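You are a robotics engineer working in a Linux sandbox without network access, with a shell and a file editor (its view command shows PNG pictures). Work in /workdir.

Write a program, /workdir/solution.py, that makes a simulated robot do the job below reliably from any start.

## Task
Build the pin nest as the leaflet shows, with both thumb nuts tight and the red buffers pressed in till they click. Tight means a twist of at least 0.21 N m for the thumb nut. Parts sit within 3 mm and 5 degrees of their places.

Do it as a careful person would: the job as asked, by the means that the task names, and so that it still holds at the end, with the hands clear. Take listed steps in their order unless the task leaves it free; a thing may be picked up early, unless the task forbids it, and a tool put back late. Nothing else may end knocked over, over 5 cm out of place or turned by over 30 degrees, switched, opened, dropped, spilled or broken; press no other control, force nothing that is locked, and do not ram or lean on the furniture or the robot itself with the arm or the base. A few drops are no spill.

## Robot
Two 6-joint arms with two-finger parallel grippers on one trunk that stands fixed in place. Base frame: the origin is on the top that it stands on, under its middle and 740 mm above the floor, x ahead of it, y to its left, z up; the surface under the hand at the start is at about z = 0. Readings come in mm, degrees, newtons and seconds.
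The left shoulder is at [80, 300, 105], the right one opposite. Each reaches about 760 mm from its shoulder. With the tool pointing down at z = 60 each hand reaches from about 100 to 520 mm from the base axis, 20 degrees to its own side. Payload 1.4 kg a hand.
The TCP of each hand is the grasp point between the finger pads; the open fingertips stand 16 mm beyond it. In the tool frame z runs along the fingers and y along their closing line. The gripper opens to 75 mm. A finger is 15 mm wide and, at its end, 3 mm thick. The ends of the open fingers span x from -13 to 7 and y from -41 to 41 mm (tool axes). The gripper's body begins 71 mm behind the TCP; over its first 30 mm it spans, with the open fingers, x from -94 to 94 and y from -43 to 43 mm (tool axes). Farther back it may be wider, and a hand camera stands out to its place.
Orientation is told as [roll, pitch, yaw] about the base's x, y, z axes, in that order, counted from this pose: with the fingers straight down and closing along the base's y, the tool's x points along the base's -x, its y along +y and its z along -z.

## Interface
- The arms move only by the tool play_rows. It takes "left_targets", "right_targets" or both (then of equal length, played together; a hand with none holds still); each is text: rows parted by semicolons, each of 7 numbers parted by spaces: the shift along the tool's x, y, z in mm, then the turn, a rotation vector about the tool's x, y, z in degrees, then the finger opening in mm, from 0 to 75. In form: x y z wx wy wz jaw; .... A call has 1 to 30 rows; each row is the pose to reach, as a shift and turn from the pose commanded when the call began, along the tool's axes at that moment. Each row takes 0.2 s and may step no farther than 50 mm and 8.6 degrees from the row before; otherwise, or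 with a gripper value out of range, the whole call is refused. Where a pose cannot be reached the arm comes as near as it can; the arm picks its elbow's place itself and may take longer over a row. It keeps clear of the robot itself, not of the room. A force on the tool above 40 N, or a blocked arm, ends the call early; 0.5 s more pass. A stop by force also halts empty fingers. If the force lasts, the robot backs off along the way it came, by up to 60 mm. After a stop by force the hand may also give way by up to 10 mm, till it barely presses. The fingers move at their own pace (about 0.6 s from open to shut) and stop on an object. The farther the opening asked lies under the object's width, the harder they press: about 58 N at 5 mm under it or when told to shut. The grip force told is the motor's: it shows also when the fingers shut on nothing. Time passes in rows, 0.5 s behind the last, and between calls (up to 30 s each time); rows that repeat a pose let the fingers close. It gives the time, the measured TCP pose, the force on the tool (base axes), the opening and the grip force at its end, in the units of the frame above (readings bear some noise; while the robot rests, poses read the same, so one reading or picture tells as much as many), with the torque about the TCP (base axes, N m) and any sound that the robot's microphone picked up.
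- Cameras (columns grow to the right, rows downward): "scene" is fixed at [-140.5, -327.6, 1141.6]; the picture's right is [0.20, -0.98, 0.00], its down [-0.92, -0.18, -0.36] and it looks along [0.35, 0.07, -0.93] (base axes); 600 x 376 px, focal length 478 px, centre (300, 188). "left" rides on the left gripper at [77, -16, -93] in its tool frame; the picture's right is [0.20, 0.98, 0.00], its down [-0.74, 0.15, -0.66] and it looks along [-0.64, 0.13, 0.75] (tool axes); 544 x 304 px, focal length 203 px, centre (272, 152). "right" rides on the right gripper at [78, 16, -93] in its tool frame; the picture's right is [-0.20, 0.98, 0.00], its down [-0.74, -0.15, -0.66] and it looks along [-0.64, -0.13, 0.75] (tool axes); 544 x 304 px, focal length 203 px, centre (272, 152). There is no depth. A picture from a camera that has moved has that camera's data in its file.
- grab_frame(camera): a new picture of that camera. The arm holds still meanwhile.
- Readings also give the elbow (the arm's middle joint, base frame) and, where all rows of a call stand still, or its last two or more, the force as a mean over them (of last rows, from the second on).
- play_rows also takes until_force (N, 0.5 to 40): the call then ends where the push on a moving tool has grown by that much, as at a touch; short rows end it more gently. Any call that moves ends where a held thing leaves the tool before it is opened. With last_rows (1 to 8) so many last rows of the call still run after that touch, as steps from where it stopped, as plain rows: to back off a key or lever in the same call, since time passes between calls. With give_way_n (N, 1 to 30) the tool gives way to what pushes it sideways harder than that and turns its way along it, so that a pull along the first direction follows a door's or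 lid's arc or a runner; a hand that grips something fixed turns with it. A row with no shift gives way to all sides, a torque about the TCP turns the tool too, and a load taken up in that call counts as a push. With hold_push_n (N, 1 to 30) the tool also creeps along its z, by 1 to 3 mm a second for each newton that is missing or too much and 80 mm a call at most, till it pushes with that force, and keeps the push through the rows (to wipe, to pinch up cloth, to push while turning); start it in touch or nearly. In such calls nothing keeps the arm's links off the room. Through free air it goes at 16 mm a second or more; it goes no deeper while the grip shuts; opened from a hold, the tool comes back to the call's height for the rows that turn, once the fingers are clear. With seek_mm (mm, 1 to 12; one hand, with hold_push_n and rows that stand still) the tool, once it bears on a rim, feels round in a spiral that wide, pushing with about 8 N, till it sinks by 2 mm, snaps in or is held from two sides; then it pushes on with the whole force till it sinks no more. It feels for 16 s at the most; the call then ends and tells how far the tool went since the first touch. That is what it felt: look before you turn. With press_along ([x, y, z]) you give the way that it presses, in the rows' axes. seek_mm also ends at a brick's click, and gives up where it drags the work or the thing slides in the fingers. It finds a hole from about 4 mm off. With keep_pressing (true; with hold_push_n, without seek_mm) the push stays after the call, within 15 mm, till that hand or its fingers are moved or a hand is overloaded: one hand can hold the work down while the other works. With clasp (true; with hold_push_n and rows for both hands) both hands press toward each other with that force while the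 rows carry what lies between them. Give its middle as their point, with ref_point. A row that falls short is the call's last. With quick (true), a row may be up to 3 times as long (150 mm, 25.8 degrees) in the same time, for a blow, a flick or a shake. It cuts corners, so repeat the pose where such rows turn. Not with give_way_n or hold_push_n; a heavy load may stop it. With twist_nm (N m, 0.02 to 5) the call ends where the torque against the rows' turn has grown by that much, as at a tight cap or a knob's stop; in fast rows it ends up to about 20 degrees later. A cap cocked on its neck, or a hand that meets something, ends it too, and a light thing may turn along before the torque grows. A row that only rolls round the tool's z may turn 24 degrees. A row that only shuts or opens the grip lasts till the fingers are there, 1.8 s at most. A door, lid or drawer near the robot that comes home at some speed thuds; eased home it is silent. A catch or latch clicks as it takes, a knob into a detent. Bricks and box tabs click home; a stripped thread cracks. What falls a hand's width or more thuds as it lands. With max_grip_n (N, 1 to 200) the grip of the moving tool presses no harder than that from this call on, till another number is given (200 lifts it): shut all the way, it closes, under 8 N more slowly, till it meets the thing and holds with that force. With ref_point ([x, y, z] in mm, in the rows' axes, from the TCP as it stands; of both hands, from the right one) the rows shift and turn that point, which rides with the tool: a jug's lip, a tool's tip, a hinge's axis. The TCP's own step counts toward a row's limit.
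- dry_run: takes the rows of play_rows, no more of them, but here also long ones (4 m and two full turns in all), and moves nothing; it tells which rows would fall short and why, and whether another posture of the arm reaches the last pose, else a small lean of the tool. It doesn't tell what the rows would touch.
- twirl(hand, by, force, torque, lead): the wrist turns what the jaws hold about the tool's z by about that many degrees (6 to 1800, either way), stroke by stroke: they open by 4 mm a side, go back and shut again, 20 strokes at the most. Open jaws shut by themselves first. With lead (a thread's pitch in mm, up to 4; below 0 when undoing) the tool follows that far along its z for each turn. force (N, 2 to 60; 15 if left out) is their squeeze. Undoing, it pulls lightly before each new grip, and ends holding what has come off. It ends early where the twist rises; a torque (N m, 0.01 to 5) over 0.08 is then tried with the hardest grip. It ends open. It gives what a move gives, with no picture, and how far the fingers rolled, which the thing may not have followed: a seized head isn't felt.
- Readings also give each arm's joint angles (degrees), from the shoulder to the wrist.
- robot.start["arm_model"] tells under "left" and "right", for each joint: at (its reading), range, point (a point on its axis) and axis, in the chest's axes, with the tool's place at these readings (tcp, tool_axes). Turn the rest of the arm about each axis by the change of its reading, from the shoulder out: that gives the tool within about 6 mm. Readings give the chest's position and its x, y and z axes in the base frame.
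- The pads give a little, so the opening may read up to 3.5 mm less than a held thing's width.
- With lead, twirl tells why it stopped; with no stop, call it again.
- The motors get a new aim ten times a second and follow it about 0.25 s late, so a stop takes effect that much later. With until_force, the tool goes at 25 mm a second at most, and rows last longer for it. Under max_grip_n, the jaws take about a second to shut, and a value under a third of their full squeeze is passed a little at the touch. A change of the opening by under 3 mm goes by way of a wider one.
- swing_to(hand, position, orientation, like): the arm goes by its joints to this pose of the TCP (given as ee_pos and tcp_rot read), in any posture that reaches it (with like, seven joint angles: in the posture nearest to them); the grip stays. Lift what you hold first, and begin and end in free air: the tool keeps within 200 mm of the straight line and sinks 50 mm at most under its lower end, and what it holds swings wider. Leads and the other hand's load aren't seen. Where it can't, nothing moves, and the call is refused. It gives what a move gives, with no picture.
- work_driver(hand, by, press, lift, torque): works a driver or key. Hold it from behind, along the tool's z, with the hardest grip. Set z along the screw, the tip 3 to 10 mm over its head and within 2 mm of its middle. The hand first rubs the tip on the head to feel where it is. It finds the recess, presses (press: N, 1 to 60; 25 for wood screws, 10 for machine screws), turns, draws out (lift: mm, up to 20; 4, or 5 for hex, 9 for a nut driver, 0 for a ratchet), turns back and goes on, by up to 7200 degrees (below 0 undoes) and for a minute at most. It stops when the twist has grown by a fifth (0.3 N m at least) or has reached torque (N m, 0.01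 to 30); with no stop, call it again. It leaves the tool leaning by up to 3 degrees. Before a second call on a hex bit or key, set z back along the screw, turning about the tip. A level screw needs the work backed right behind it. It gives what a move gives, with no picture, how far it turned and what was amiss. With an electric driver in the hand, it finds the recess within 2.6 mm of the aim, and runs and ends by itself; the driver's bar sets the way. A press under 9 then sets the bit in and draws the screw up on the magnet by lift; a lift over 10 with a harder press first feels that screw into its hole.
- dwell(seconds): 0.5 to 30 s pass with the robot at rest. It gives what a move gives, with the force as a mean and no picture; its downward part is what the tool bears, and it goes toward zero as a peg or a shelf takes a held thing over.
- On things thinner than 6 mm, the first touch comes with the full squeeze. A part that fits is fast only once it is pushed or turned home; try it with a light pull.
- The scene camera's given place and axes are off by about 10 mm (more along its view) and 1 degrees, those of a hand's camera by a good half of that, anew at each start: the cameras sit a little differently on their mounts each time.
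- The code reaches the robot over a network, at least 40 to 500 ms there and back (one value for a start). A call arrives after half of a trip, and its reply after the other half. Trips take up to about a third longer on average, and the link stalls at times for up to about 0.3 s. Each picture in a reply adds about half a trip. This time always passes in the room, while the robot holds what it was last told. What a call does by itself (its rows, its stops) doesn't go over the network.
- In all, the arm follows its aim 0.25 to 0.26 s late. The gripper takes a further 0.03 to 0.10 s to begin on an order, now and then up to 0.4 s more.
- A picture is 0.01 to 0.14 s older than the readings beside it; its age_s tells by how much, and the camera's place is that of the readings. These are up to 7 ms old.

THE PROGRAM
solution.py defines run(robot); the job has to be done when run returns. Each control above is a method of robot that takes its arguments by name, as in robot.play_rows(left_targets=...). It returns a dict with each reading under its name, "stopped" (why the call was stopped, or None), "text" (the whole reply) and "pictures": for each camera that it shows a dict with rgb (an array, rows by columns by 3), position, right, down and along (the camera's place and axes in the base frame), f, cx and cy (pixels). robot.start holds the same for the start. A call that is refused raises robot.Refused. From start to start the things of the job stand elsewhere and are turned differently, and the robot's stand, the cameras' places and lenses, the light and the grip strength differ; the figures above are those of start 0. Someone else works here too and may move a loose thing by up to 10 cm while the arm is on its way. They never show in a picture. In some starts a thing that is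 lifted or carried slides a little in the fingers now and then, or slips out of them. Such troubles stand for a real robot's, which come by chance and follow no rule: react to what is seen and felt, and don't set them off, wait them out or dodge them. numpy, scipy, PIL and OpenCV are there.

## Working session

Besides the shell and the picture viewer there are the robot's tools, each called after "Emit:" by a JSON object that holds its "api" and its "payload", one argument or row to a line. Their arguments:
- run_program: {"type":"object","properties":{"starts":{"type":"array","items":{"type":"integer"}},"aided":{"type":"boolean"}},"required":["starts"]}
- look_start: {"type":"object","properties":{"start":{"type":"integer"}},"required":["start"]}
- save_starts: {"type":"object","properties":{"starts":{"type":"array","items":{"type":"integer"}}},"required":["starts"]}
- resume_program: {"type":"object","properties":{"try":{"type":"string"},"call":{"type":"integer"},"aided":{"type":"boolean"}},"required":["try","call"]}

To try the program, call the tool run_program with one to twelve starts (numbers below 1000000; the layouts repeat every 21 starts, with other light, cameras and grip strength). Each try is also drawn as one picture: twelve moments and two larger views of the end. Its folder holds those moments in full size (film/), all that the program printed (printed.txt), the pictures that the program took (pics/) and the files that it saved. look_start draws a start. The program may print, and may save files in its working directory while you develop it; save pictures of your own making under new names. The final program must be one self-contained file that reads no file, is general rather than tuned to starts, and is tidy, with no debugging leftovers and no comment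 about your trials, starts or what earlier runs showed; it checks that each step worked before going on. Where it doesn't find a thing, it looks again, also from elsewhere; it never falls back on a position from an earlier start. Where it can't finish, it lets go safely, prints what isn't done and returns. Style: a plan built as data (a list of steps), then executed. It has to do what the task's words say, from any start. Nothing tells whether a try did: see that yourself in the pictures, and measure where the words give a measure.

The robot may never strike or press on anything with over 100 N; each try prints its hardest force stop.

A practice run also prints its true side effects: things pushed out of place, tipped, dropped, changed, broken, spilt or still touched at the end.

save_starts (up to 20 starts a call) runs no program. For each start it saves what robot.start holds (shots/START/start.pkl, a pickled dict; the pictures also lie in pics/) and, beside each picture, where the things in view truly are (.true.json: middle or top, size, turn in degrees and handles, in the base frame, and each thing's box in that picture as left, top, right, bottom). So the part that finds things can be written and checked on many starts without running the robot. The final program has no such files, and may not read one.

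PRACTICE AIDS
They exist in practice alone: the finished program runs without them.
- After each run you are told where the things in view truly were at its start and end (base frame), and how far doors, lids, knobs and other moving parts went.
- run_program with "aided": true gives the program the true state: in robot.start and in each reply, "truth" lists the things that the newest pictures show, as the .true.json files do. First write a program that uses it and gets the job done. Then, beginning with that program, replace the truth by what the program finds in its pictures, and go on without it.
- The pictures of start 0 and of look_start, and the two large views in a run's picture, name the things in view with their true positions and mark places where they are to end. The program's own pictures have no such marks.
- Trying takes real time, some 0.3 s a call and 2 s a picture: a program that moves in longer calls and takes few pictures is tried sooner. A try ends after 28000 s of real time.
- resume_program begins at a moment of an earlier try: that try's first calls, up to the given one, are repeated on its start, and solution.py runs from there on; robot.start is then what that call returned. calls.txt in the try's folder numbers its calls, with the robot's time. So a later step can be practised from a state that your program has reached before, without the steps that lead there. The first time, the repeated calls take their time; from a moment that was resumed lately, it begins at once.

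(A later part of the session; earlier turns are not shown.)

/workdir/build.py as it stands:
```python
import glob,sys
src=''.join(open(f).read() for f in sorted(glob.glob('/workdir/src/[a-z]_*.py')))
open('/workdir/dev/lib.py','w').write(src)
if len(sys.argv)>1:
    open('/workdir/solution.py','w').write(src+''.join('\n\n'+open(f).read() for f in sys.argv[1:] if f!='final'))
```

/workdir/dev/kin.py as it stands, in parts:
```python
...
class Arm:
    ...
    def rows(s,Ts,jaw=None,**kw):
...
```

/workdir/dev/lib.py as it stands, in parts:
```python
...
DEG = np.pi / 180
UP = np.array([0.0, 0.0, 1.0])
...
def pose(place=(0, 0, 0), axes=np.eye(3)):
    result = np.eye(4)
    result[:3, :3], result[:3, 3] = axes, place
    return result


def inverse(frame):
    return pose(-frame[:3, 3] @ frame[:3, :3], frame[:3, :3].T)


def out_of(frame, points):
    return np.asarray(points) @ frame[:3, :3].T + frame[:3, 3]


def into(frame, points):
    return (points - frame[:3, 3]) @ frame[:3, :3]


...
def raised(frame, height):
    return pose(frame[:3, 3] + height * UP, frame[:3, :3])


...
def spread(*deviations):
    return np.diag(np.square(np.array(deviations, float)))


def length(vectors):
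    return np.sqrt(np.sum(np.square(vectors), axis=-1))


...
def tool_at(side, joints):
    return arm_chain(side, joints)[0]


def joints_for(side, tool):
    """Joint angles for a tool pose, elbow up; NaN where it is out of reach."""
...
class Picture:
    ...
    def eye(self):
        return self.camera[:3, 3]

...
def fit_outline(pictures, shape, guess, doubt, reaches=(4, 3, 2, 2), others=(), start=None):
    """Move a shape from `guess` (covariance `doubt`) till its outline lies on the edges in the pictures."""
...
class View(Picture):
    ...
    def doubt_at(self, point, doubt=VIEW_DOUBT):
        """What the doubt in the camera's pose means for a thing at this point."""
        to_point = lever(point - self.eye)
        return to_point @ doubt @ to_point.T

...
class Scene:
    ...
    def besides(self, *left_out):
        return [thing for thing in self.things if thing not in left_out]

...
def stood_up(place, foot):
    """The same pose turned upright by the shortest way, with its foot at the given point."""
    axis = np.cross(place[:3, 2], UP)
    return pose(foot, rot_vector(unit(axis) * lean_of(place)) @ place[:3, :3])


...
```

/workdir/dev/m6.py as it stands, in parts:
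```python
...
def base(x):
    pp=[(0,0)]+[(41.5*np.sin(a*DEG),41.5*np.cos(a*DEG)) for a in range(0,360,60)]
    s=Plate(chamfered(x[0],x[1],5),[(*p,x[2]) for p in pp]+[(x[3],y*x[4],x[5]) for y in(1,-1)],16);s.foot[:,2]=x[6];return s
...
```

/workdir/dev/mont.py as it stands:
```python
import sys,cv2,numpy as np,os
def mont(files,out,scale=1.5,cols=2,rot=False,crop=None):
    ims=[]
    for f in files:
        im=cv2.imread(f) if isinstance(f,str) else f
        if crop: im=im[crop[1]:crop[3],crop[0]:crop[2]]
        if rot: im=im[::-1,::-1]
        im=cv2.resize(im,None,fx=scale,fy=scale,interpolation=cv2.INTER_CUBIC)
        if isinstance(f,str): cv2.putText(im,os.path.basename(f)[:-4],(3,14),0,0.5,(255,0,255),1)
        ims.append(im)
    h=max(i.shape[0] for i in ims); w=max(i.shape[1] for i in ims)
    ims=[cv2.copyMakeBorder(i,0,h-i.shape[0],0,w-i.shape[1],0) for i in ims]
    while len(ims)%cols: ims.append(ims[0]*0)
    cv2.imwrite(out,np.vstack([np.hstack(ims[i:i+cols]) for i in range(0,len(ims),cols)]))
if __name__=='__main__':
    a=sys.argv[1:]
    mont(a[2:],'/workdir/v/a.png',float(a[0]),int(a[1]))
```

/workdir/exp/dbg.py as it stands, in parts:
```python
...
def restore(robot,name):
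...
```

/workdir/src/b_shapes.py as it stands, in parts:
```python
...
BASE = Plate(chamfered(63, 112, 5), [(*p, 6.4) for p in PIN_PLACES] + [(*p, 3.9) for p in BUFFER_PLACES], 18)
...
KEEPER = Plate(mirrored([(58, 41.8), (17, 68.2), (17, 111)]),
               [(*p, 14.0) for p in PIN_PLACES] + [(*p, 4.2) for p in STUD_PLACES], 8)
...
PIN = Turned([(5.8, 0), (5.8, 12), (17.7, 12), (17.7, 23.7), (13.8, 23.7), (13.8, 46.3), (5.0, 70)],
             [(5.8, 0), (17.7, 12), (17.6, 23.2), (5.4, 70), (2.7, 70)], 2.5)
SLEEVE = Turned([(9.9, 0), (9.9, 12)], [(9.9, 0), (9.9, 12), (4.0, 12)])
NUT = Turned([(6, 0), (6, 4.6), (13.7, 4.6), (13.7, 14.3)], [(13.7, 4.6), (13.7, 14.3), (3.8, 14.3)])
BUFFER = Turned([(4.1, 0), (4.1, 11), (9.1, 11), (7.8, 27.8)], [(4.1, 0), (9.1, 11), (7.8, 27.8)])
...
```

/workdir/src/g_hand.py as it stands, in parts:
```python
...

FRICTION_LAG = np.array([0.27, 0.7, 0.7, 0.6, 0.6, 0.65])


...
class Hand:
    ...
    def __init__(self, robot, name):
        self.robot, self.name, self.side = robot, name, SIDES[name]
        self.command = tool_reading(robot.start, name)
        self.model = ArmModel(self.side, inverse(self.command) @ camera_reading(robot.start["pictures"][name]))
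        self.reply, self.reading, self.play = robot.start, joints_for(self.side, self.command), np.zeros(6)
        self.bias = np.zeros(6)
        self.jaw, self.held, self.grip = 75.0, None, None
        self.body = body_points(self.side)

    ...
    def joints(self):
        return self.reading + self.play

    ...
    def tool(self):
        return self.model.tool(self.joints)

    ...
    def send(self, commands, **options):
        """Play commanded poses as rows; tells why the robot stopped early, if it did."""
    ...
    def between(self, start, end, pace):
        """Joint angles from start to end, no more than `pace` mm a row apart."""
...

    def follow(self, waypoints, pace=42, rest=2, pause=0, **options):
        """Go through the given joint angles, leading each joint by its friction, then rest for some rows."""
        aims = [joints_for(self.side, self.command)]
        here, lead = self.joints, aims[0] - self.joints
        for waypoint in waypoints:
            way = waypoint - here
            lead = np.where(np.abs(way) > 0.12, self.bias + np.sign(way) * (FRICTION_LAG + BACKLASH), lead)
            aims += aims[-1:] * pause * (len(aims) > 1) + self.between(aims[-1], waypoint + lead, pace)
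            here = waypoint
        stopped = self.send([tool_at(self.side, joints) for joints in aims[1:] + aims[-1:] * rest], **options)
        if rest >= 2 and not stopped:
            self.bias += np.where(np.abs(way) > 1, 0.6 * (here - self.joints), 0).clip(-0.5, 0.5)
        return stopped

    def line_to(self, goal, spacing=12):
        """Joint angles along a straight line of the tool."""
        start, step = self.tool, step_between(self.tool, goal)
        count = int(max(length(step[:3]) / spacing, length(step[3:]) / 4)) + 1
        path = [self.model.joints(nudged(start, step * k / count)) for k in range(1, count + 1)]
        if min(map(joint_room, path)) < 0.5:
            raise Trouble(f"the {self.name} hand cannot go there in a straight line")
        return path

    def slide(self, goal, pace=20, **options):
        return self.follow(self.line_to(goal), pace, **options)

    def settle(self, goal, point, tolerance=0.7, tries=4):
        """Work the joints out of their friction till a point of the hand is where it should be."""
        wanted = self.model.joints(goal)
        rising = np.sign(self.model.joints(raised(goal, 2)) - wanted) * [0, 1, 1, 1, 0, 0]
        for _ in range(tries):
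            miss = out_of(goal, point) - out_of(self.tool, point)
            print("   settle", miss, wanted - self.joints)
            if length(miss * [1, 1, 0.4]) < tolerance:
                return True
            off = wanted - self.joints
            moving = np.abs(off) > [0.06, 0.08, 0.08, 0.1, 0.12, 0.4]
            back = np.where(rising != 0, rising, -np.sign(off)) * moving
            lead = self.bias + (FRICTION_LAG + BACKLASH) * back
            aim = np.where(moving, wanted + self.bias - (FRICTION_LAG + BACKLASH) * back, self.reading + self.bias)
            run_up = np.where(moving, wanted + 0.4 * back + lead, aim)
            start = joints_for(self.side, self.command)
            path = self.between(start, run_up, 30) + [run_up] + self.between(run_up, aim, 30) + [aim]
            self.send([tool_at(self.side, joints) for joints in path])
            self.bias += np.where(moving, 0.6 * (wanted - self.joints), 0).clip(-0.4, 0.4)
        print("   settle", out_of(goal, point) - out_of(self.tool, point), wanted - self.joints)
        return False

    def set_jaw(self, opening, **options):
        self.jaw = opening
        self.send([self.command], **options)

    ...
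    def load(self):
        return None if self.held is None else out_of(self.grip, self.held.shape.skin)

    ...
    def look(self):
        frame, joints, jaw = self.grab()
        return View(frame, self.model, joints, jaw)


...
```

```bash
cd /workdir && python3 - <<'E'
p='src/g_hand.py';s=open(p).read()
s=s.replace('''FRICTION_LAG = np.array([0.27, 0.7, 0.7, 0.6, 0.6, 0.65])
''','''FRICTION_LAG = np.array([0.45, 0.95, 0.85, 0.68, 0.78, 0.85])
STIFFNESS = np.array([80, 80, 80, 10, 10, 10]) * DEG
LEAST_MOVE = np.array([0.1, 0.12, 0.12, 0.14, 0.14, 0.3])
WEIGHTS = {PIN: 3.1, KEEPER: 2.0, SLEEVE: 0.2, NUT: 0.2, BUFFER: 0.05}
''')
s=s.replace("        self.bias = np.zeros(6)\n","        self.lags = np.array([-FRICTION_LAG, 0 * FRICTION_LAG, FRICTION_LAG])\n")
a=s.index("    def follow(");b=s.index("    def line_to(")
s=s[:a]+'''    def slopes(self, joints, point):
        """How a point of the hand moves, in mm for a degree of each joint."""
        places = [out_of(self.model.tool(joints + 0.1 * row), point) for row in np.eye(7, 6, -1)]
        return (np.array(places[1:]) - places[0]).T / 0.1

    def strain(self, joints, point, force):
        """How far the joints must be told beyond where they are to push with a force at a point of the hand."""
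        return force @ self.slopes(joints, point) / DEG / 1000 / STIFFNESS

    def aim(self, joints, way):
        """The command that brings the joints to these angles when they come the given way, with their load."""
        edges = np.where(np.abs(way) > LEAST_MOVE, np.sign(way), 0).astype(int) + 1
        aim = joints - self.play * (edges == 1) + self.lags[edges, range(6)]
        if self.held is not None:
            shape = self.held.shape
            aim += self.strain(joints, out_of(self.grip, shape.height / 2 * UP), WEIGHTS[shape] * UP)
        return aim

    def run(self, aims, pace=42, rest=2, **options):
        """Command the joint angles one after the other, and the last for some more rows."""
        path = [joints_for(self.side, self.command)]
        for aim in aims:
            path += self.between(path[-1], aim, pace)
        return self.send([tool_at(self.side, joints) for joints in path[1:] + path[-1:] * rest], **options)

    def follow(self, waypoints, pace=42, rest=2, pause=0, **options):
        """Go through the given joint angles, leading each joint by its friction."""
        aims = [self.aim(end, end - start) for start, end in zip([self.joints, *waypoints], waypoints)]
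        return self.run([aim for aim in aims[:-1] for _ in range(1 + pause)] + aims[-1:], pace, rest, **options)

    def shift(self, step):
        """Turn the joints a little in free air, and learn from it how far each one trails."""
        start, told = self.joints, np.abs(step) > LEAST_MOVE
        self.run([self.aim(start + step, step)], 10)
        short = (start + step - self.joints).clip(-0.6, 0.6) * told
        self.lags[[0, 2]] += np.where([step < 0, step > 0], 0.65, 0.25) * short
        self.lags[1] = (self.lags[0] + self.lags[2]) / 2

'''+s[b:]
a=s.index("    def settle(");b=s.index("    def set_jaw(")
s=s[:a]+'''    def settle(self, goal, point, tolerance=1.5, tries=3):
        """Work the joints out of their friction till a point of the hand is where it should be."""
        wanted = self.model.joints(goal)
        for _ in range(tries):
            print("   settle", out_of(goal, point) - out_of(self.tool, point), wanted - self.joints)
            if length(out_of(goal, point) - out_of(self.tool, point)) < tolerance:
                break
            self.shift(wanted - self.joints)

    def landing(self, point, target):
        """The turns of the shoulder's pitch and of the wrist that take a point of the hand to a target."""
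        step = np.zeros(6)
        step[[1, 3, 4]] = np.linalg.solve(self.slopes(self.joints, point)[:, [1, 3, 4]], target - out_of(self.tool, point))
        return step

    def trim(self, point, target, tries=4):
        """Turn the wrist till the shoulder alone would set a point of the hand down on the target."""
        for _ in range(tries):
            step = self.landing(point, target) * [0, 0, 0, 1, 1, 0]
            print("   trim", step[3:5], self.lags[[0, 2], 3:5].T.ravel())
            if np.abs(step).max() < 0.17:
                break
            self.shift(step)

'''+s[b:]
open(p,'w').write(s)
E
cat > exp/e5.py <<'E'
def measure(w,hand,spot,tag):
    t=hand.held;view=hand.look();tool=hand.tool;guess=tool@hand.grip
    p=fit_outline([view],PIN,guess,spread(2,2,2,3,3,.1),(4,3,2,2));hand.grip=inverse(tool)@p.pose;t.pose=p.pose
    b=fit_outline([view],BASE,w.scene.base.pose,4*view.doubt_at(w.scene.base.place),(6,4,3,2,2),w.scene.besides(w.scene.base))
    tr=[(x['centre'],x['tilt']) for x in w.robot.truth if 'brass' in x['name']]
    print('    ',tag,into(b.pose,t.place)-spot,t.pose[:2,2]/DEG,tr)
    return out_of(b.pose,spot)
def run(robot):
    w=restore(robot,'011_start16/s2.pkl');S=w.scene;hand=w.hands[1];t=hand.held;spot=np.array([0,0,18.])
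    hand.lags=np.array([-FRICTION_LAG,0*FRICTION_LAG,FRICTION_LAG])
    S.base.pose=raised(S.base.pose,-1)
    hole=measure(w,hand,spot,'start')
    for k,(r,a) in enumerate([(0,0),(1.5,45),(1.5,135),(2,225),(2,315),(2.5,45),(2.5,135),(3,225),(3,315),(4,45),(4,135)]):
        off=r*np.array([np.cos(a*DEG),np.sin(a*DEG),0]);print('== offset',off)
        foot=hand.grip[:3,3];hand.trim(foot,hole+off)
        step=hand.landing(foot,hole+off-8*UP)*[0,1,0,0,0,0];r0=hand.reading.copy();aim=hand.aim(hand.joints+step,step)
        hand.run([aim],3);z=out_of(hand.tool,foot)-hole;print('     down',step[1].round(2),z,hand.reading-r0,hand.reply['right_mean force'])
        if z[2]>-3:
            hole=measure(w,hand,spot,'landed')
            for amp in (1.5,2.5,3.5):
                ang=np.arange(1,13)*60*DEG;A=np.linspace(amp-1,amp,12)
                hand.run([aim+[0,0,0,x*np.cos(g),x*np.sin(g),0] for x,g in zip(A,ang)],20,0);z=out_of(hand.tool,hand.grip[:3,3])-hole;print('     wiggle',amp,z,hand.reply['right_force'])
                if z[2]<-3: break
        goal=stood_up(t.pose,hole+5*UP)@inverse(hand.grip)
        hand.slide(raised(hand.tool,hole[2]+7-out_of(hand.tool,hand.grip[:3,3])[2]),10);hand.settle(goal,hand.grip[:3,3],2.5)
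        hole=measure(w,hand,spot,'hover')
    print(hand.lags)
E
python3 build.py exp/dbg.py exp/e5.py
```

```text
(no output)
```

Emit:
{"api": "resume_program", "payload": {
  "try": "011_start16",
  "call": 67,
  "aided": true
}}

```text
start 16: the program ran to its end; ended at 267 s after 88 calls; force stops 0; side effects: nest pin is still touched; picture: runs/014_start16/film.png
truly, at the start (base frame, mm): brass datum pin middle [102.0, 24.0, 35.0], turned 104.0 degrees; steel nest pin middle [441.0, 91.0, 35.0], turned -100.0 degrees; steel nest pin middle [126.0, 210.0, 35.0], turned -50.0 degrees; steel nest pin middle [166.0, 20.0, 35.0], turned -60.0 degrees; steel nest pin middle [426.0, 255.0, 35.0], turned 145.0 degrees; steel nest pin middle [300.0, 329.0, 35.0], turned -12.0 degrees; steel nest pin middle [440.0, 191.0, 16.0], turned 80.0 degrees; keeper plate middle [399.0, -312.0, 20.0], turned -85.0 degrees; spacer sleeve middle [133.0, -120.0, 6.0], turned 61.0 degrees; thumb nut middle [446.0, -95.0, 8.0], turned -89.0 degrees; push-in buffer middle [276.0, -200.0, 15.0], turned 177.0 degrees; thumb nut middle [439.0, -150.0, 8.0], turned 90.0 degrees; push-in buffer middle [142.0, -425.0, 15.0], turned 15.0 degrees; plate rest middle [399.0, -312.0, 8.0], turned -85.0 degrees; red light module middle [350.0, 415.0, 15.0], turned -90.0 degrees; pin holder middle [300.0, 210.0, 9.0], turned -90.0 degrees
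truly, at the end (base frame, mm): brass datum pin middle [310.0, -51.0, 58.0], turned 75.0 degrees; steel nest pin middle [441.0, 91.0, 35.0], turned -100.0 degrees; steel nest pin middle [126.0, 210.0, 35.0], turned -50.0 degrees; steel nest pin middle [166.0, 20.0, 35.0], turned -60.0 degrees; steel nest pin middle [426.0, 255.0, 35.0], turned 145.0 degrees; steel nest pin middle [300.0, 329.0, 35.0], turned -12.0 degrees; steel nest pin middle [440.0, 191.0, 16.0], turned 80.0 degrees; keeper plate middle [399.0, -312.0, 20.0], turned -85.0 degrees; spacer sleeve middle [204.0, -253.0, 6.0], turned 21.0 degrees; spacer sleeve middle [133.0, -120.0, 6.0], turned 61.0 degrees; thumb nut middle [446.0, -95.0, 8.0], turned -89.0 degrees; push-in buffer middle [276.0, -200.0, 15.0], turned 177.0 degrees; thumb nut middle [439.0, -150.0, 8.0], turned 90.0 degrees; push-in buffer middle [142.0, -425.0, 15.0], turned 15.0 degrees; nest base middle [310.0, -50.0, 24.0], turned -90.0 degrees; white light module middle [300.0, 415.0, 15.0], turned -90.0 degrees
0.09   0.06] [-2.5, -3.3, -2.5]
   settle [ 9.83 10.64 -1.21] [ 0.09 -1.13  1.14 -3.9   0.05 -0.02]
   settle [-0.35  0.38 -0.58] [ 0.12  0.21 -0.15  0.1   0.05 -0.02]
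     hover [-0.01 -0.77  5.17] [-0.17 -0.36] [([309.0, -52.0, 59.0], 1)]
== offset [ 2.12 -2.12  0.  ]
   trim [-0.36  0.66] [-0.61  0.64 -0.72  0.9 ]
   trim [-0.12 -0.36] [-0.59  0.65 -0.81  0.67]
   trim [-0.08  0.11] [-0.59  0.65 -0.75  0.7 ]
     down 2.18 [ 0.68 -3.04 -1.57] [-0.13  1.08  0.17 -0.05 -0.09 -0.12] [-3.58, -3.73, -0.52]
     landed [ 0.63 -2.38 -0.38] [0.08 0.76] [([310.0, -53.0, 53.0], 1)]
     wiggle 1.5 [-0.19 -3.22 -0.57] [-4.3, -5.6, -1.8]
     wiggle 2.5 [-0.76 -3.66 -0.62] [-3.0, -5.0, -1.2]
     wiggle 3.5 [-0.97 -3.87 -0.59] [-4.5, -4.6, -2.9]
   settle [ 3.34  6.27 -0.93] [ 0.06 -0.7   0.87 -2.15 -0.43  0.07]
   settle [-0.23  0.44 -0.47] [ 0.06 -0.07  0.19 -0.22 -0.02  0.07]
     hover [-0.1  -0.11  4.99] [ 0.02 -0.18] [([309.0, -51.0, 58.0], 1)]
== offset [2.83 2.83 0.  ]
   trim [-1.05  0.01] [-0.73  0.59 -0.76  0.69]
   trim [-0.12 -0.06] [-0.78  0.57 -0.76  0.69]
     down 2.08 [ 2.29  1.92 -1.25] [ 0.03  0.88  0.18 -0.15  0.05  0.14] [-4.04, -3.92, -0.4]
     landed [ 2.92  2.88 -0.54] [-0.09 -0.31] [([312.0, -48.0, 53.0], 1)]
     wiggle 1.5 [ 2.34  1.89 -0.83] [-3.6, -3.4, -1.7]
     wiggle 2.5 [-0.31 -0.45 -2.39] [-1.5, -1.2, -1.2]
     wiggle 3.5 [-0.95 -0.52 -4.37] [-0.6, -1.1, -3.5]
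   settle [ 2.08  1.81 -1.45] [ 0.18 -1.2   1.79 -2.22  0.37  0.09]
   settle [0.61 0.78 0.18] [ 0.18  0.33 -0.5   0.28  0.29  0.09]
     hover [-0.84 -0.31  3.68] [0.26 0.02] [([308.0, -51.0, 58.0], 1)]
== offset [-2.83  2.83  0.  ]
   trim [-0.35 -1.  ] [-0.6   0.64 -0.68  0.88]
   trim [-0.4   0.07] [-0.7   0.6  -0.64  0.9 ]
   trim [0.24 0.07] [-0.61  0.64 -0.64  0.9 ]
   trim [-0.11  0.07] [-0.64  0.56 -0.64  0.9 ]
     down 1.93 [-4.12  1.83 -1.54] [-0.02  0.82  0.15 -0.18 -0.06 -0.02] [-3.17, -3.36, -0.19]
     landed [-3.53  3.04 -0.86] [ 1.49 -0.43] [([306.0, -48.0, 53.0], 1)]
     wiggle 1.5 [-3.78  2.77 -1.56] [-2.6, -3.4, -1.4]
     wiggle 2.5 [-8.26 -1.49 -1.01] [-3.4, -3.6, -2.1]
     wiggle 3.5 [-13.49  -5.32  -0.64] [-2.3, -2.7, -2.3]
   settle [14.18  5.87 -0.66] [ 0.05 -1.35  1.31 -3.94  1.76  0.05]
   settle [-1.17 -0.19  0.41] [ 0.05 -0.21  0.21  0.02 -0.11  0.05]
     hover [ 0.83 -0.29  4.56] [-0.1   0.25] [([310.0, -51.0, 58.0], 1)]
[[-0.48 -1.34 -0.94 -0.63 -0.67 -0.92]
 [ 0.03 -0.27 -0.17 -0.03  0.08 -0.05]
 [ 0.54  0.8   0.61  0.57  0.83  0.82]]
```

```bash
cd /workdir && cat $(ls -d runs/* | tail -1)/printed.txt | head -85
```

```text
     start [-1.48  1.03  3.82] [-0.53 -0.22] [([307.0, -50.0, 57.0], 2)]
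== offset [0. 0. 0.]
   trim [-0.24  0.48] [-0.68  0.68 -0.78  0.78]
   trim [-0.34 -0.03] [-0.77  0.64 -0.77  0.8 ]
   trim [ 0.12 -0.03] [-0.74  0.66 -0.77  0.8 ]
     down 2.03 [-0.67 -0.94 -6.27] [ 0.08  1.69  0.18 -0.16 -0.04 -0.11] [-2.63, -3.4, -2.46]
   settle [1.91 2.09 0.8 ] [-0.36 -0.89  0.88 -1.31 -0.69 -0.4 ]
   settle [0.36 0.05 3.47] [ 0.03 -0.62  0.03  0.09  0.1  -0.11]
   settle [0.56 0.25 2.83] [ 0.03 -0.45 -0.07  0.09  0.1  -0.11]
     hover [0.27 1.69 5.5 ] [-0.24 -0.34] [([309.0, -49.0, 59.0], 1)]
== offset [1.06 1.06 0.  ]
   trim [-0.28  0.26] [-0.68  0.68 -0.71  0.83]
   trim [-0.05 -0.16] [-0.61  0.71 -0.75  0.72]
     down 2.2 [ 0.39 -0.54 -3.13] [ 0.04  1.46  0.1   0.03 -0.11  0.05] [-2.4, -2.58, -1.26]
   settle [ 0.66  1.5  -1.26] [-0.11 -0.84  1.32 -1.55 -0.36 -0.09]
     hover [-0.91 -1.27  6.17] [0.52 1.21] [([309.0, -51.0, 59.0], 1)]
== offset [-1.06  1.06  0.  ]
   trim [-0.6  -0.49] [-0.61  0.71 -0.75  0.72]
   trim [-0.33  0.06] [-0.8   0.63 -0.71  0.74]
   trim [0.41 0.06] [-0.54  0.74 -0.71  0.74]
   trim [0.1  0.06] [-0.48  0.89 -0.71  0.74]
     down 2.35 [-2.41 -0.08 -2.13] [ 0.06  1.47  0.07  0.26 -0.03 -0.03] [-1.92, -1.84, -0.95]
     landed [-1.85  0.03 -1.36] [1.51 1.54] [([308.0, -50.0, 52.0], 1)]
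     wiggle 1.5 [-2.04 -0.22 -3.76] [-2.4, -3.2, -1.9]
   settle [ 2.36  0.38 -3.31] [-0.2  -2.32  3.7  -3.87  0.03 -0.15]
   settle [1.04 0.24 0.06] [-0.17 -0.08  0.06 -0.23 -0.14 -0.15]
     hover [-0.77 -0.06  4.56] [-0.13  0.05] [([308.0, -51.0, 58.0], 1)]
== offset [-1.41 -1.41  0.  ]
   trim [0.05 0.12] [-0.63  0.83 -0.71  0.74]
     down 2.19 [-1.93 -1.35 -2.81] [ 0.09  1.12  0.41 -0.41 -0.05 -0.01] [-4.31, -4.78, -2.1]
     landed [-0.78 -0.21 -1.86] [0.57 0.76] [([309.0, -50.0, 51.0], 1)]
     wiggle 1.5 [-0.52 -0.51 -5.09] [-2.7, -2.5, -3.4]
   settle [ 2.5   2.48 -1.48] [-0.07 -1.47  2.11 -2.66 -0.11 -0.13]
   settle [ 0.91  0.82 -0.86] [-0.07  0.21 -0.12 -0.17 -0.11 -0.13]
     hover [-1.95 -1.21  5.59] [-0.04  0.06] [([307.0, -52.0, 59.0], 1)]
== offset [ 1.41 -1.41  0.  ]
   trim [-0.7  0.7] [-0.74  0.79 -0.71  0.74]
   trim [0.01 0.12] [-0.68  0.81 -0.67  0.84]
     down 2.22 [ 0.32 -1.97 -2.44] [ 0.03  1.28  0.12 -0.01 -0.2   0.04] [-4.23, -3.91, -1.45]
     landed [ 0.59 -0.29 -1.93] [-0.05  0.87] [([310.0, -51.0, 51.0], 1)]
     wiggle 1.5 [-0.77 -0.79 -4.13] [-3.5, -4.1, -3.8]
   settle [ 1.87  1.65 -1.15] [-0.26 -0.98  1.44 -1.84 -0.43 -0.26]
   settle [-0.14  0.43  0.59] [ 0.02 -0.1  -0.01 -0.01 -0.13 -0.26]
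     hover [-0.07 -0.75  3.47] [0.04 0.17] [([309.0, -51.0, 57.0], 1)]
== offset [1.77 1.77 0.  ]
   trim [-0.77 -0.12] [-0.69  0.81 -0.76  0.81]
   trim [-0.16 -0.12] [-0.64  0.82 -0.76  0.81]
     down 1.77 [ 0.56 -0.18 -3.14] [-0.01  1.03  0.12  0.05 -0.09 -0.  ] [-1.9, -1.61, -1.26]
   settle [ 1.64  2.32 -0.89] [ 0.02 -0.38  0.6  -1.13 -0.09  0.02]
   settle [0.31 0.98 0.84] [ 0.02 -0.36  0.25 -0.37 -0.09  0.02]
     hover [ 0.01 -0.51  4.4 ] [0.25 0.65] [([310.0, -51.0, 58.0], 1)]
== offset [-1.77  1.77  0.  ]
   trim [-0.29 -0.79] [-0.88  0.73 -0.76  0.81]
   trim [ 0.21 -0.01] [-0.49  0.88 -0.76  0.81]
   trim [-0.26  0.05] [-0.58  0.65 -0.76  0.81]
   trim [-0.2   0.05] [-0.74  0.59 -0.76  0.81]
     down 1.91 [-2.86  0.85 -2.69] [-0.06  1.05  0.12 -0.16  0.03 -0.05] [-2.33, -2.63, -1.32]
     landed [-1.32  1.23 -1.95] [1.47 0.54] [([309.0, -49.0, 52.0], 0)]
     wiggle 1.5 [-1.69  0.26 -3.24] [-1.6, -1.7, -1.8]
   settle [ 1.92  0.91 -2.43] [ 0.09 -1.17  2.   -2.31  0.38  0.11]
   settle [ 0.18  0.62 -0.43] [ 0.13  0.31 -0.33  0.17  0.15  0.11]
     hover [-0.76 -0.41  5.2 ] [-0.18 -0.36] [([308.0, -52.0, 59.0], 1)]
== offset [-2.12 -2.12  0.  ]
   trim [0.17 0.05] [-0.68  0.61 -0.72  0.9 ]
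     down 2.32 [-2.71 -2.51 -1.47] [ 0.07  1.11  0.3  -0.06 -0.09 -0.06] [-3.65, -4.48, -1.01]
     landed [-1.84 -1.49 -0.65] [0.79 0.74] [([308.0, -52.0, 53.0], 0)]
     wiggle 1.5 [-1.7  -1.98 -0.53] [-2.9, -2.3, -0.7]
     wiggle 2.5 [-5.27 -6.02 -0.31] [-3.2, -3.2, -3.0]
     wiggle 3.5 [ -9.21 -10.09   0.06] [-2.5, -3.3, -2.5]
   settle [ 9.83 10.64 -1.21] [ 0.09 -1.13  1.14 -3.9   0.05 -0.02]
   settle [-0.35  0.38 -0.58] [ 0.12  0.21 -0.15  0.1   0.05 -0.02]
     hover [-0.01 -0.77  5.17] [-0.17 -0.36] [([309.0, -52.0, 59.0], 1)]
== offset [ 2.12 -2.12  0.  ]
   trim [-0.36  0.66] [-0.61  0.64 -0.72  0.9 ]
   trim [-0.12 -0.36] [-0.59  0.65 -0.81  0.67]
   trim [-0.08  0.11] [-0.59  0.65 -0.75  0.7 ]
     down 2.18 [ 0.68 -3.04 -1.57] [-0.13  1.08  0.17 -0.05 -0.09 -0.12] [-3.58, -3.73, -0.52]
     landed [ 0.63 -2.38 -0.38] [0.08 0.76] [([310.0, -53.0, 53.0], 1)]
     wiggle 1.5 [-0.19 -3.22 -0.57] [-4.3, -5.6, -1.8]
     wiggle 2.5 [-0.76 -3.66 -0.62] [-3.0, -5.0, -1.2]
     wiggle 3.5 [-0.97 -3.87 -0.59] [-4.5, -4.6, -2.9]
   settle [ 3.34  6.27 -0.93] [ 0.06 -0.7   0.87 -2.15 -0.43  0.07]
   settle [-0.23  0.44 -0.47] [ 0.06 -0.07  0.19 -0.22 -0.02  0.07]
     hover [-0.1  -0.11  4.99] [ 0.02 -0.18] [([309.0, -51.0, 58.0], 1)]
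== offset [2.83 2.83 0.  ]
```

```bash
cd /workdir/dev && cat > l1.py <<'E'
from u import *
def layout(n):
    o={}
    for f in glob.glob(f'/workdir/shots/{n}/pics/*.true.json'):
        for t in json.load(open(f))['things']: o[(t['name'],*t['centre'][:2])]=t
    return list(o.values())
if __name__=='__main__':
  for n in range(21):
    L=layout(n);s=''
    for name,tag in (('nest base','B'),('keeper plate','K'),('pin holder','H'),('brass datum pin','b'),('steel nest pin','p'),('spacer sleeve','s'),('thumb nut','n'),('push-in buffer','r')):
        s+=' '+tag+':'+''.join('(%d,%d%s)'%(*t['centre'][:2],(' y%d'%t['yaw'] if tag in 'K' else '')+(' L' if t['tilt']>20 else '')+(' z%d'%t['centre'][2] if tag in 'bp' and t['centre'][2] not in (35,16) else '')) for t in L if t['name']==name)
    print(n,s)
E
python3 l1.py; cat p1.py
```

```text
0  B: K:(413,-600 y-92) H: b:(163,20) p:(462,-312)(110,-142)(172,-214)(431,-149)(280,107)(451,29) s:(64,-455)(176,-419) n:(170,-349)(138,-465) r:(272,-695)(58,-693)
1  B: K:(400,-147 y-83) H: b:(438,91) p:(118,458 L)(386,397)(283,511 L)(513,461)(419,221)(422,161) s:(200,93)(231,-85) n:(228,-347)(196,149) r:(86,-96)(464,30)
2  B: K:(408,-377 y-85) H: b:(444,-132) p:(145,180 L)(443,94)(438,-49)(86,-10)(354,299) s:(161,-158)(256,-365) n:(144,-228)(165,-34) r:(210,-214)
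3  B:(310,-300) K:(396,-618 y-100) H: b:(301,91) p:(124,49)(99,-48)(139,-209)(136,-137)(448,-109) s:(191,-232)(425,-333) n:(433,-248) r:(63,-471)(153,-352)
4  B: K:(375,-353 y-85) H: b:(453,85) p:(175,-115)(124,-35)(106,122)(427,-76)(423,226 L)(147,206) s:(155,-258)(402,-529) n:(495,-427) r:(91,-428)(208,-192)
5  B: K:(347,-304 y-87) H: b:(295,349) p:(271,97)(376,134)(396,5)(92,177)(380,-140)(126,-33) s:(141,72)(190,-191) n:(185,-253)(133,-193) r:(157,-142)(92,-83)
6  B: K:(382,-245 y-92) H:(300,260) b:(223,155) p:(416,106)(480,341)(455,279)(122,174)(192,98)(428,-88) s:(460,-191)(198,-403) n:(216,-150) r:(292,-241)(273,-174)
7  B: K:(395,-461 y-93) H: b:(143,88) p:(162,162)(482,76)(89,-57)(185,-284)(415,-63)(330,-62 L z22) s:(423,-206) n:(121,-147)(197,-623) r:(301,-365)
8  B:(310,200) K:(389,-63 y-100) H: b:(429,268) p:(134,139)(428,356)(103,575)(130,361)(189,255)(425,108) s:(152,-141)(449,175) n:(165,-27)(263,-10) r:(63,167)(201,137)
9  B: K:(392,-458 y-91) H: b:(178,168) p:(103,-103)(141,-182)(434,16)(164,-89)(420,-97) s:(411,-301)(420,-341) n:(68,-550)(294,-472) r:(453,-166)
10  B: K:(378,-369 y-94) H: b:(503,114 L) p:(158,50)(209,201)(426,12)(189,-33)(421,288)(107,-32) s:(282,-311)(78,-172) n:(276,-252) r:(537,-407)(189,-286)
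11  B: K:(406,-284 y-86) H:(300,260) b: p:(117,171)(252,390)(145,94)(479,349)(119,400)(436,118) s:(202,-7)(187,-147) n:(191,-252)(269,-178) r:(110,-3)(92,-112)
12  B: K:(351,-225 y-82) H:(302,326) b:(28,145) p:(151,191)(70,379 z56)(317,469 L z17)(401,193)(387,90) s:(139,60)(123,-84) n:(376,-57)(126,-195) r:(195,-155)(176,-100)
13  B: K:(403,-195 y-82) H:(300,360) b:(437,304) p:(97,143)(424,92)(117,464)(204,200)(438,234)(128,527) s:(446,-34)(368,-371) n:(448,33)(121,39) r:(121,-123)(203,-55)
14  B: K:(404,-607 y-95) H: b:(439,-243) p:(163,-194)(507,13)(242,98)(148,-369)(443,-42 L)(117,-31) s:(197,-756)(144,-608) n:(231,-470)(88,-570) r:(279,-522)(104,-499)
15  B: K:(377,-346 y-91) H: b:(175,116) p:(452,162)(343,51)(455,-26)(155,210 L)(156,276)(166,57) s:(253,-251)(439,-168) n:(493,-370)(124,-64) r:(206,-158)(129,-481)
16  B: K:(399,-312 y-85) H:(300,210) b:(102,24) p:(441,91)(126,210)(166,20)(426,255)(300,329)(440,191 L) s:(133,-120) n:(446,-95)(439,-150) r:(276,-200)(142,-425)
17  B: K:(384,-442 y-88) H: b:(350,200) p:(441,-11)(191,-294)(70,-95)(130,-108)(432,87)(149,10) s:(208,-368)(459,-231) n:(167,-422)(149,-189) r:(407,-282)(215,-469)
18  B: K:(385,-363 y-82) H:(300,210) b:(84,85) p:(427,102)(236,-211)(415,-84)(163,-5)(295,344)(500,293) s:(451,-178)(178,-101) n:(162,-280) r:(214,-305)
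19  B:(310,100) K:(408,-208 y-86) H:(300,360) b:(458,428) p:(322,475)(117,153)(309,250)(202,93)(437,179) s:(288,-302)(405,-24) n:(76,61)(249,-76) r:(195,-178)(111,-20)
20  B: K:(405,-508 y-93) H: b:(447,31) p:(535,32)(447,-150)(444,-61)(109,101)(470,181)(56,-110) s:(215,-654)(228,-347) n:(141,-510) r:(150,-310)(418,-240)
from u import *
exec(open('../exp/dbg.py').read())
class Fake:
    start=pickle.load(open('../shots/16/start.pkl','rb'))
w=Workshop(Fake());restore(w,'../runs/009_start16/state0.pkl');S=w.scene
for h in w.hands: h.reading=PARKED.copy()
hand=w.hands[1];t=S.named('brass pin')[0];a=best_stance(hand,S,PIN,t.place,0,44,58,[t]);q=hand.model.joints(raised(a.tool,58));print(a,q);hand.jaw=44;hand.reply=dict(right_gripper_width=44)
for hgt in (0,58,80,100):
    P=hand.points(hand.model.joints(raised(a.tool,hgt)),44);print(hgt,[(o.kind,o.distance(P).min().round(1),o.distance(P).argmin(),len(P)) for o in S.things if o.distance(P).min()<20])
t0=time.time();print(np.array(find_way(hand,S,q)),time.time()-t0)
im=cv2.applyColorMap(np.uint8(S.clutter*.9),cv2.COLORMAP_TURBO)
for o in S.things: im[o.distance(FINE.points+[0,0,min(o.middle[2],20)])<0]=255
show([im[::-1,::-1]],1,1.3)
```

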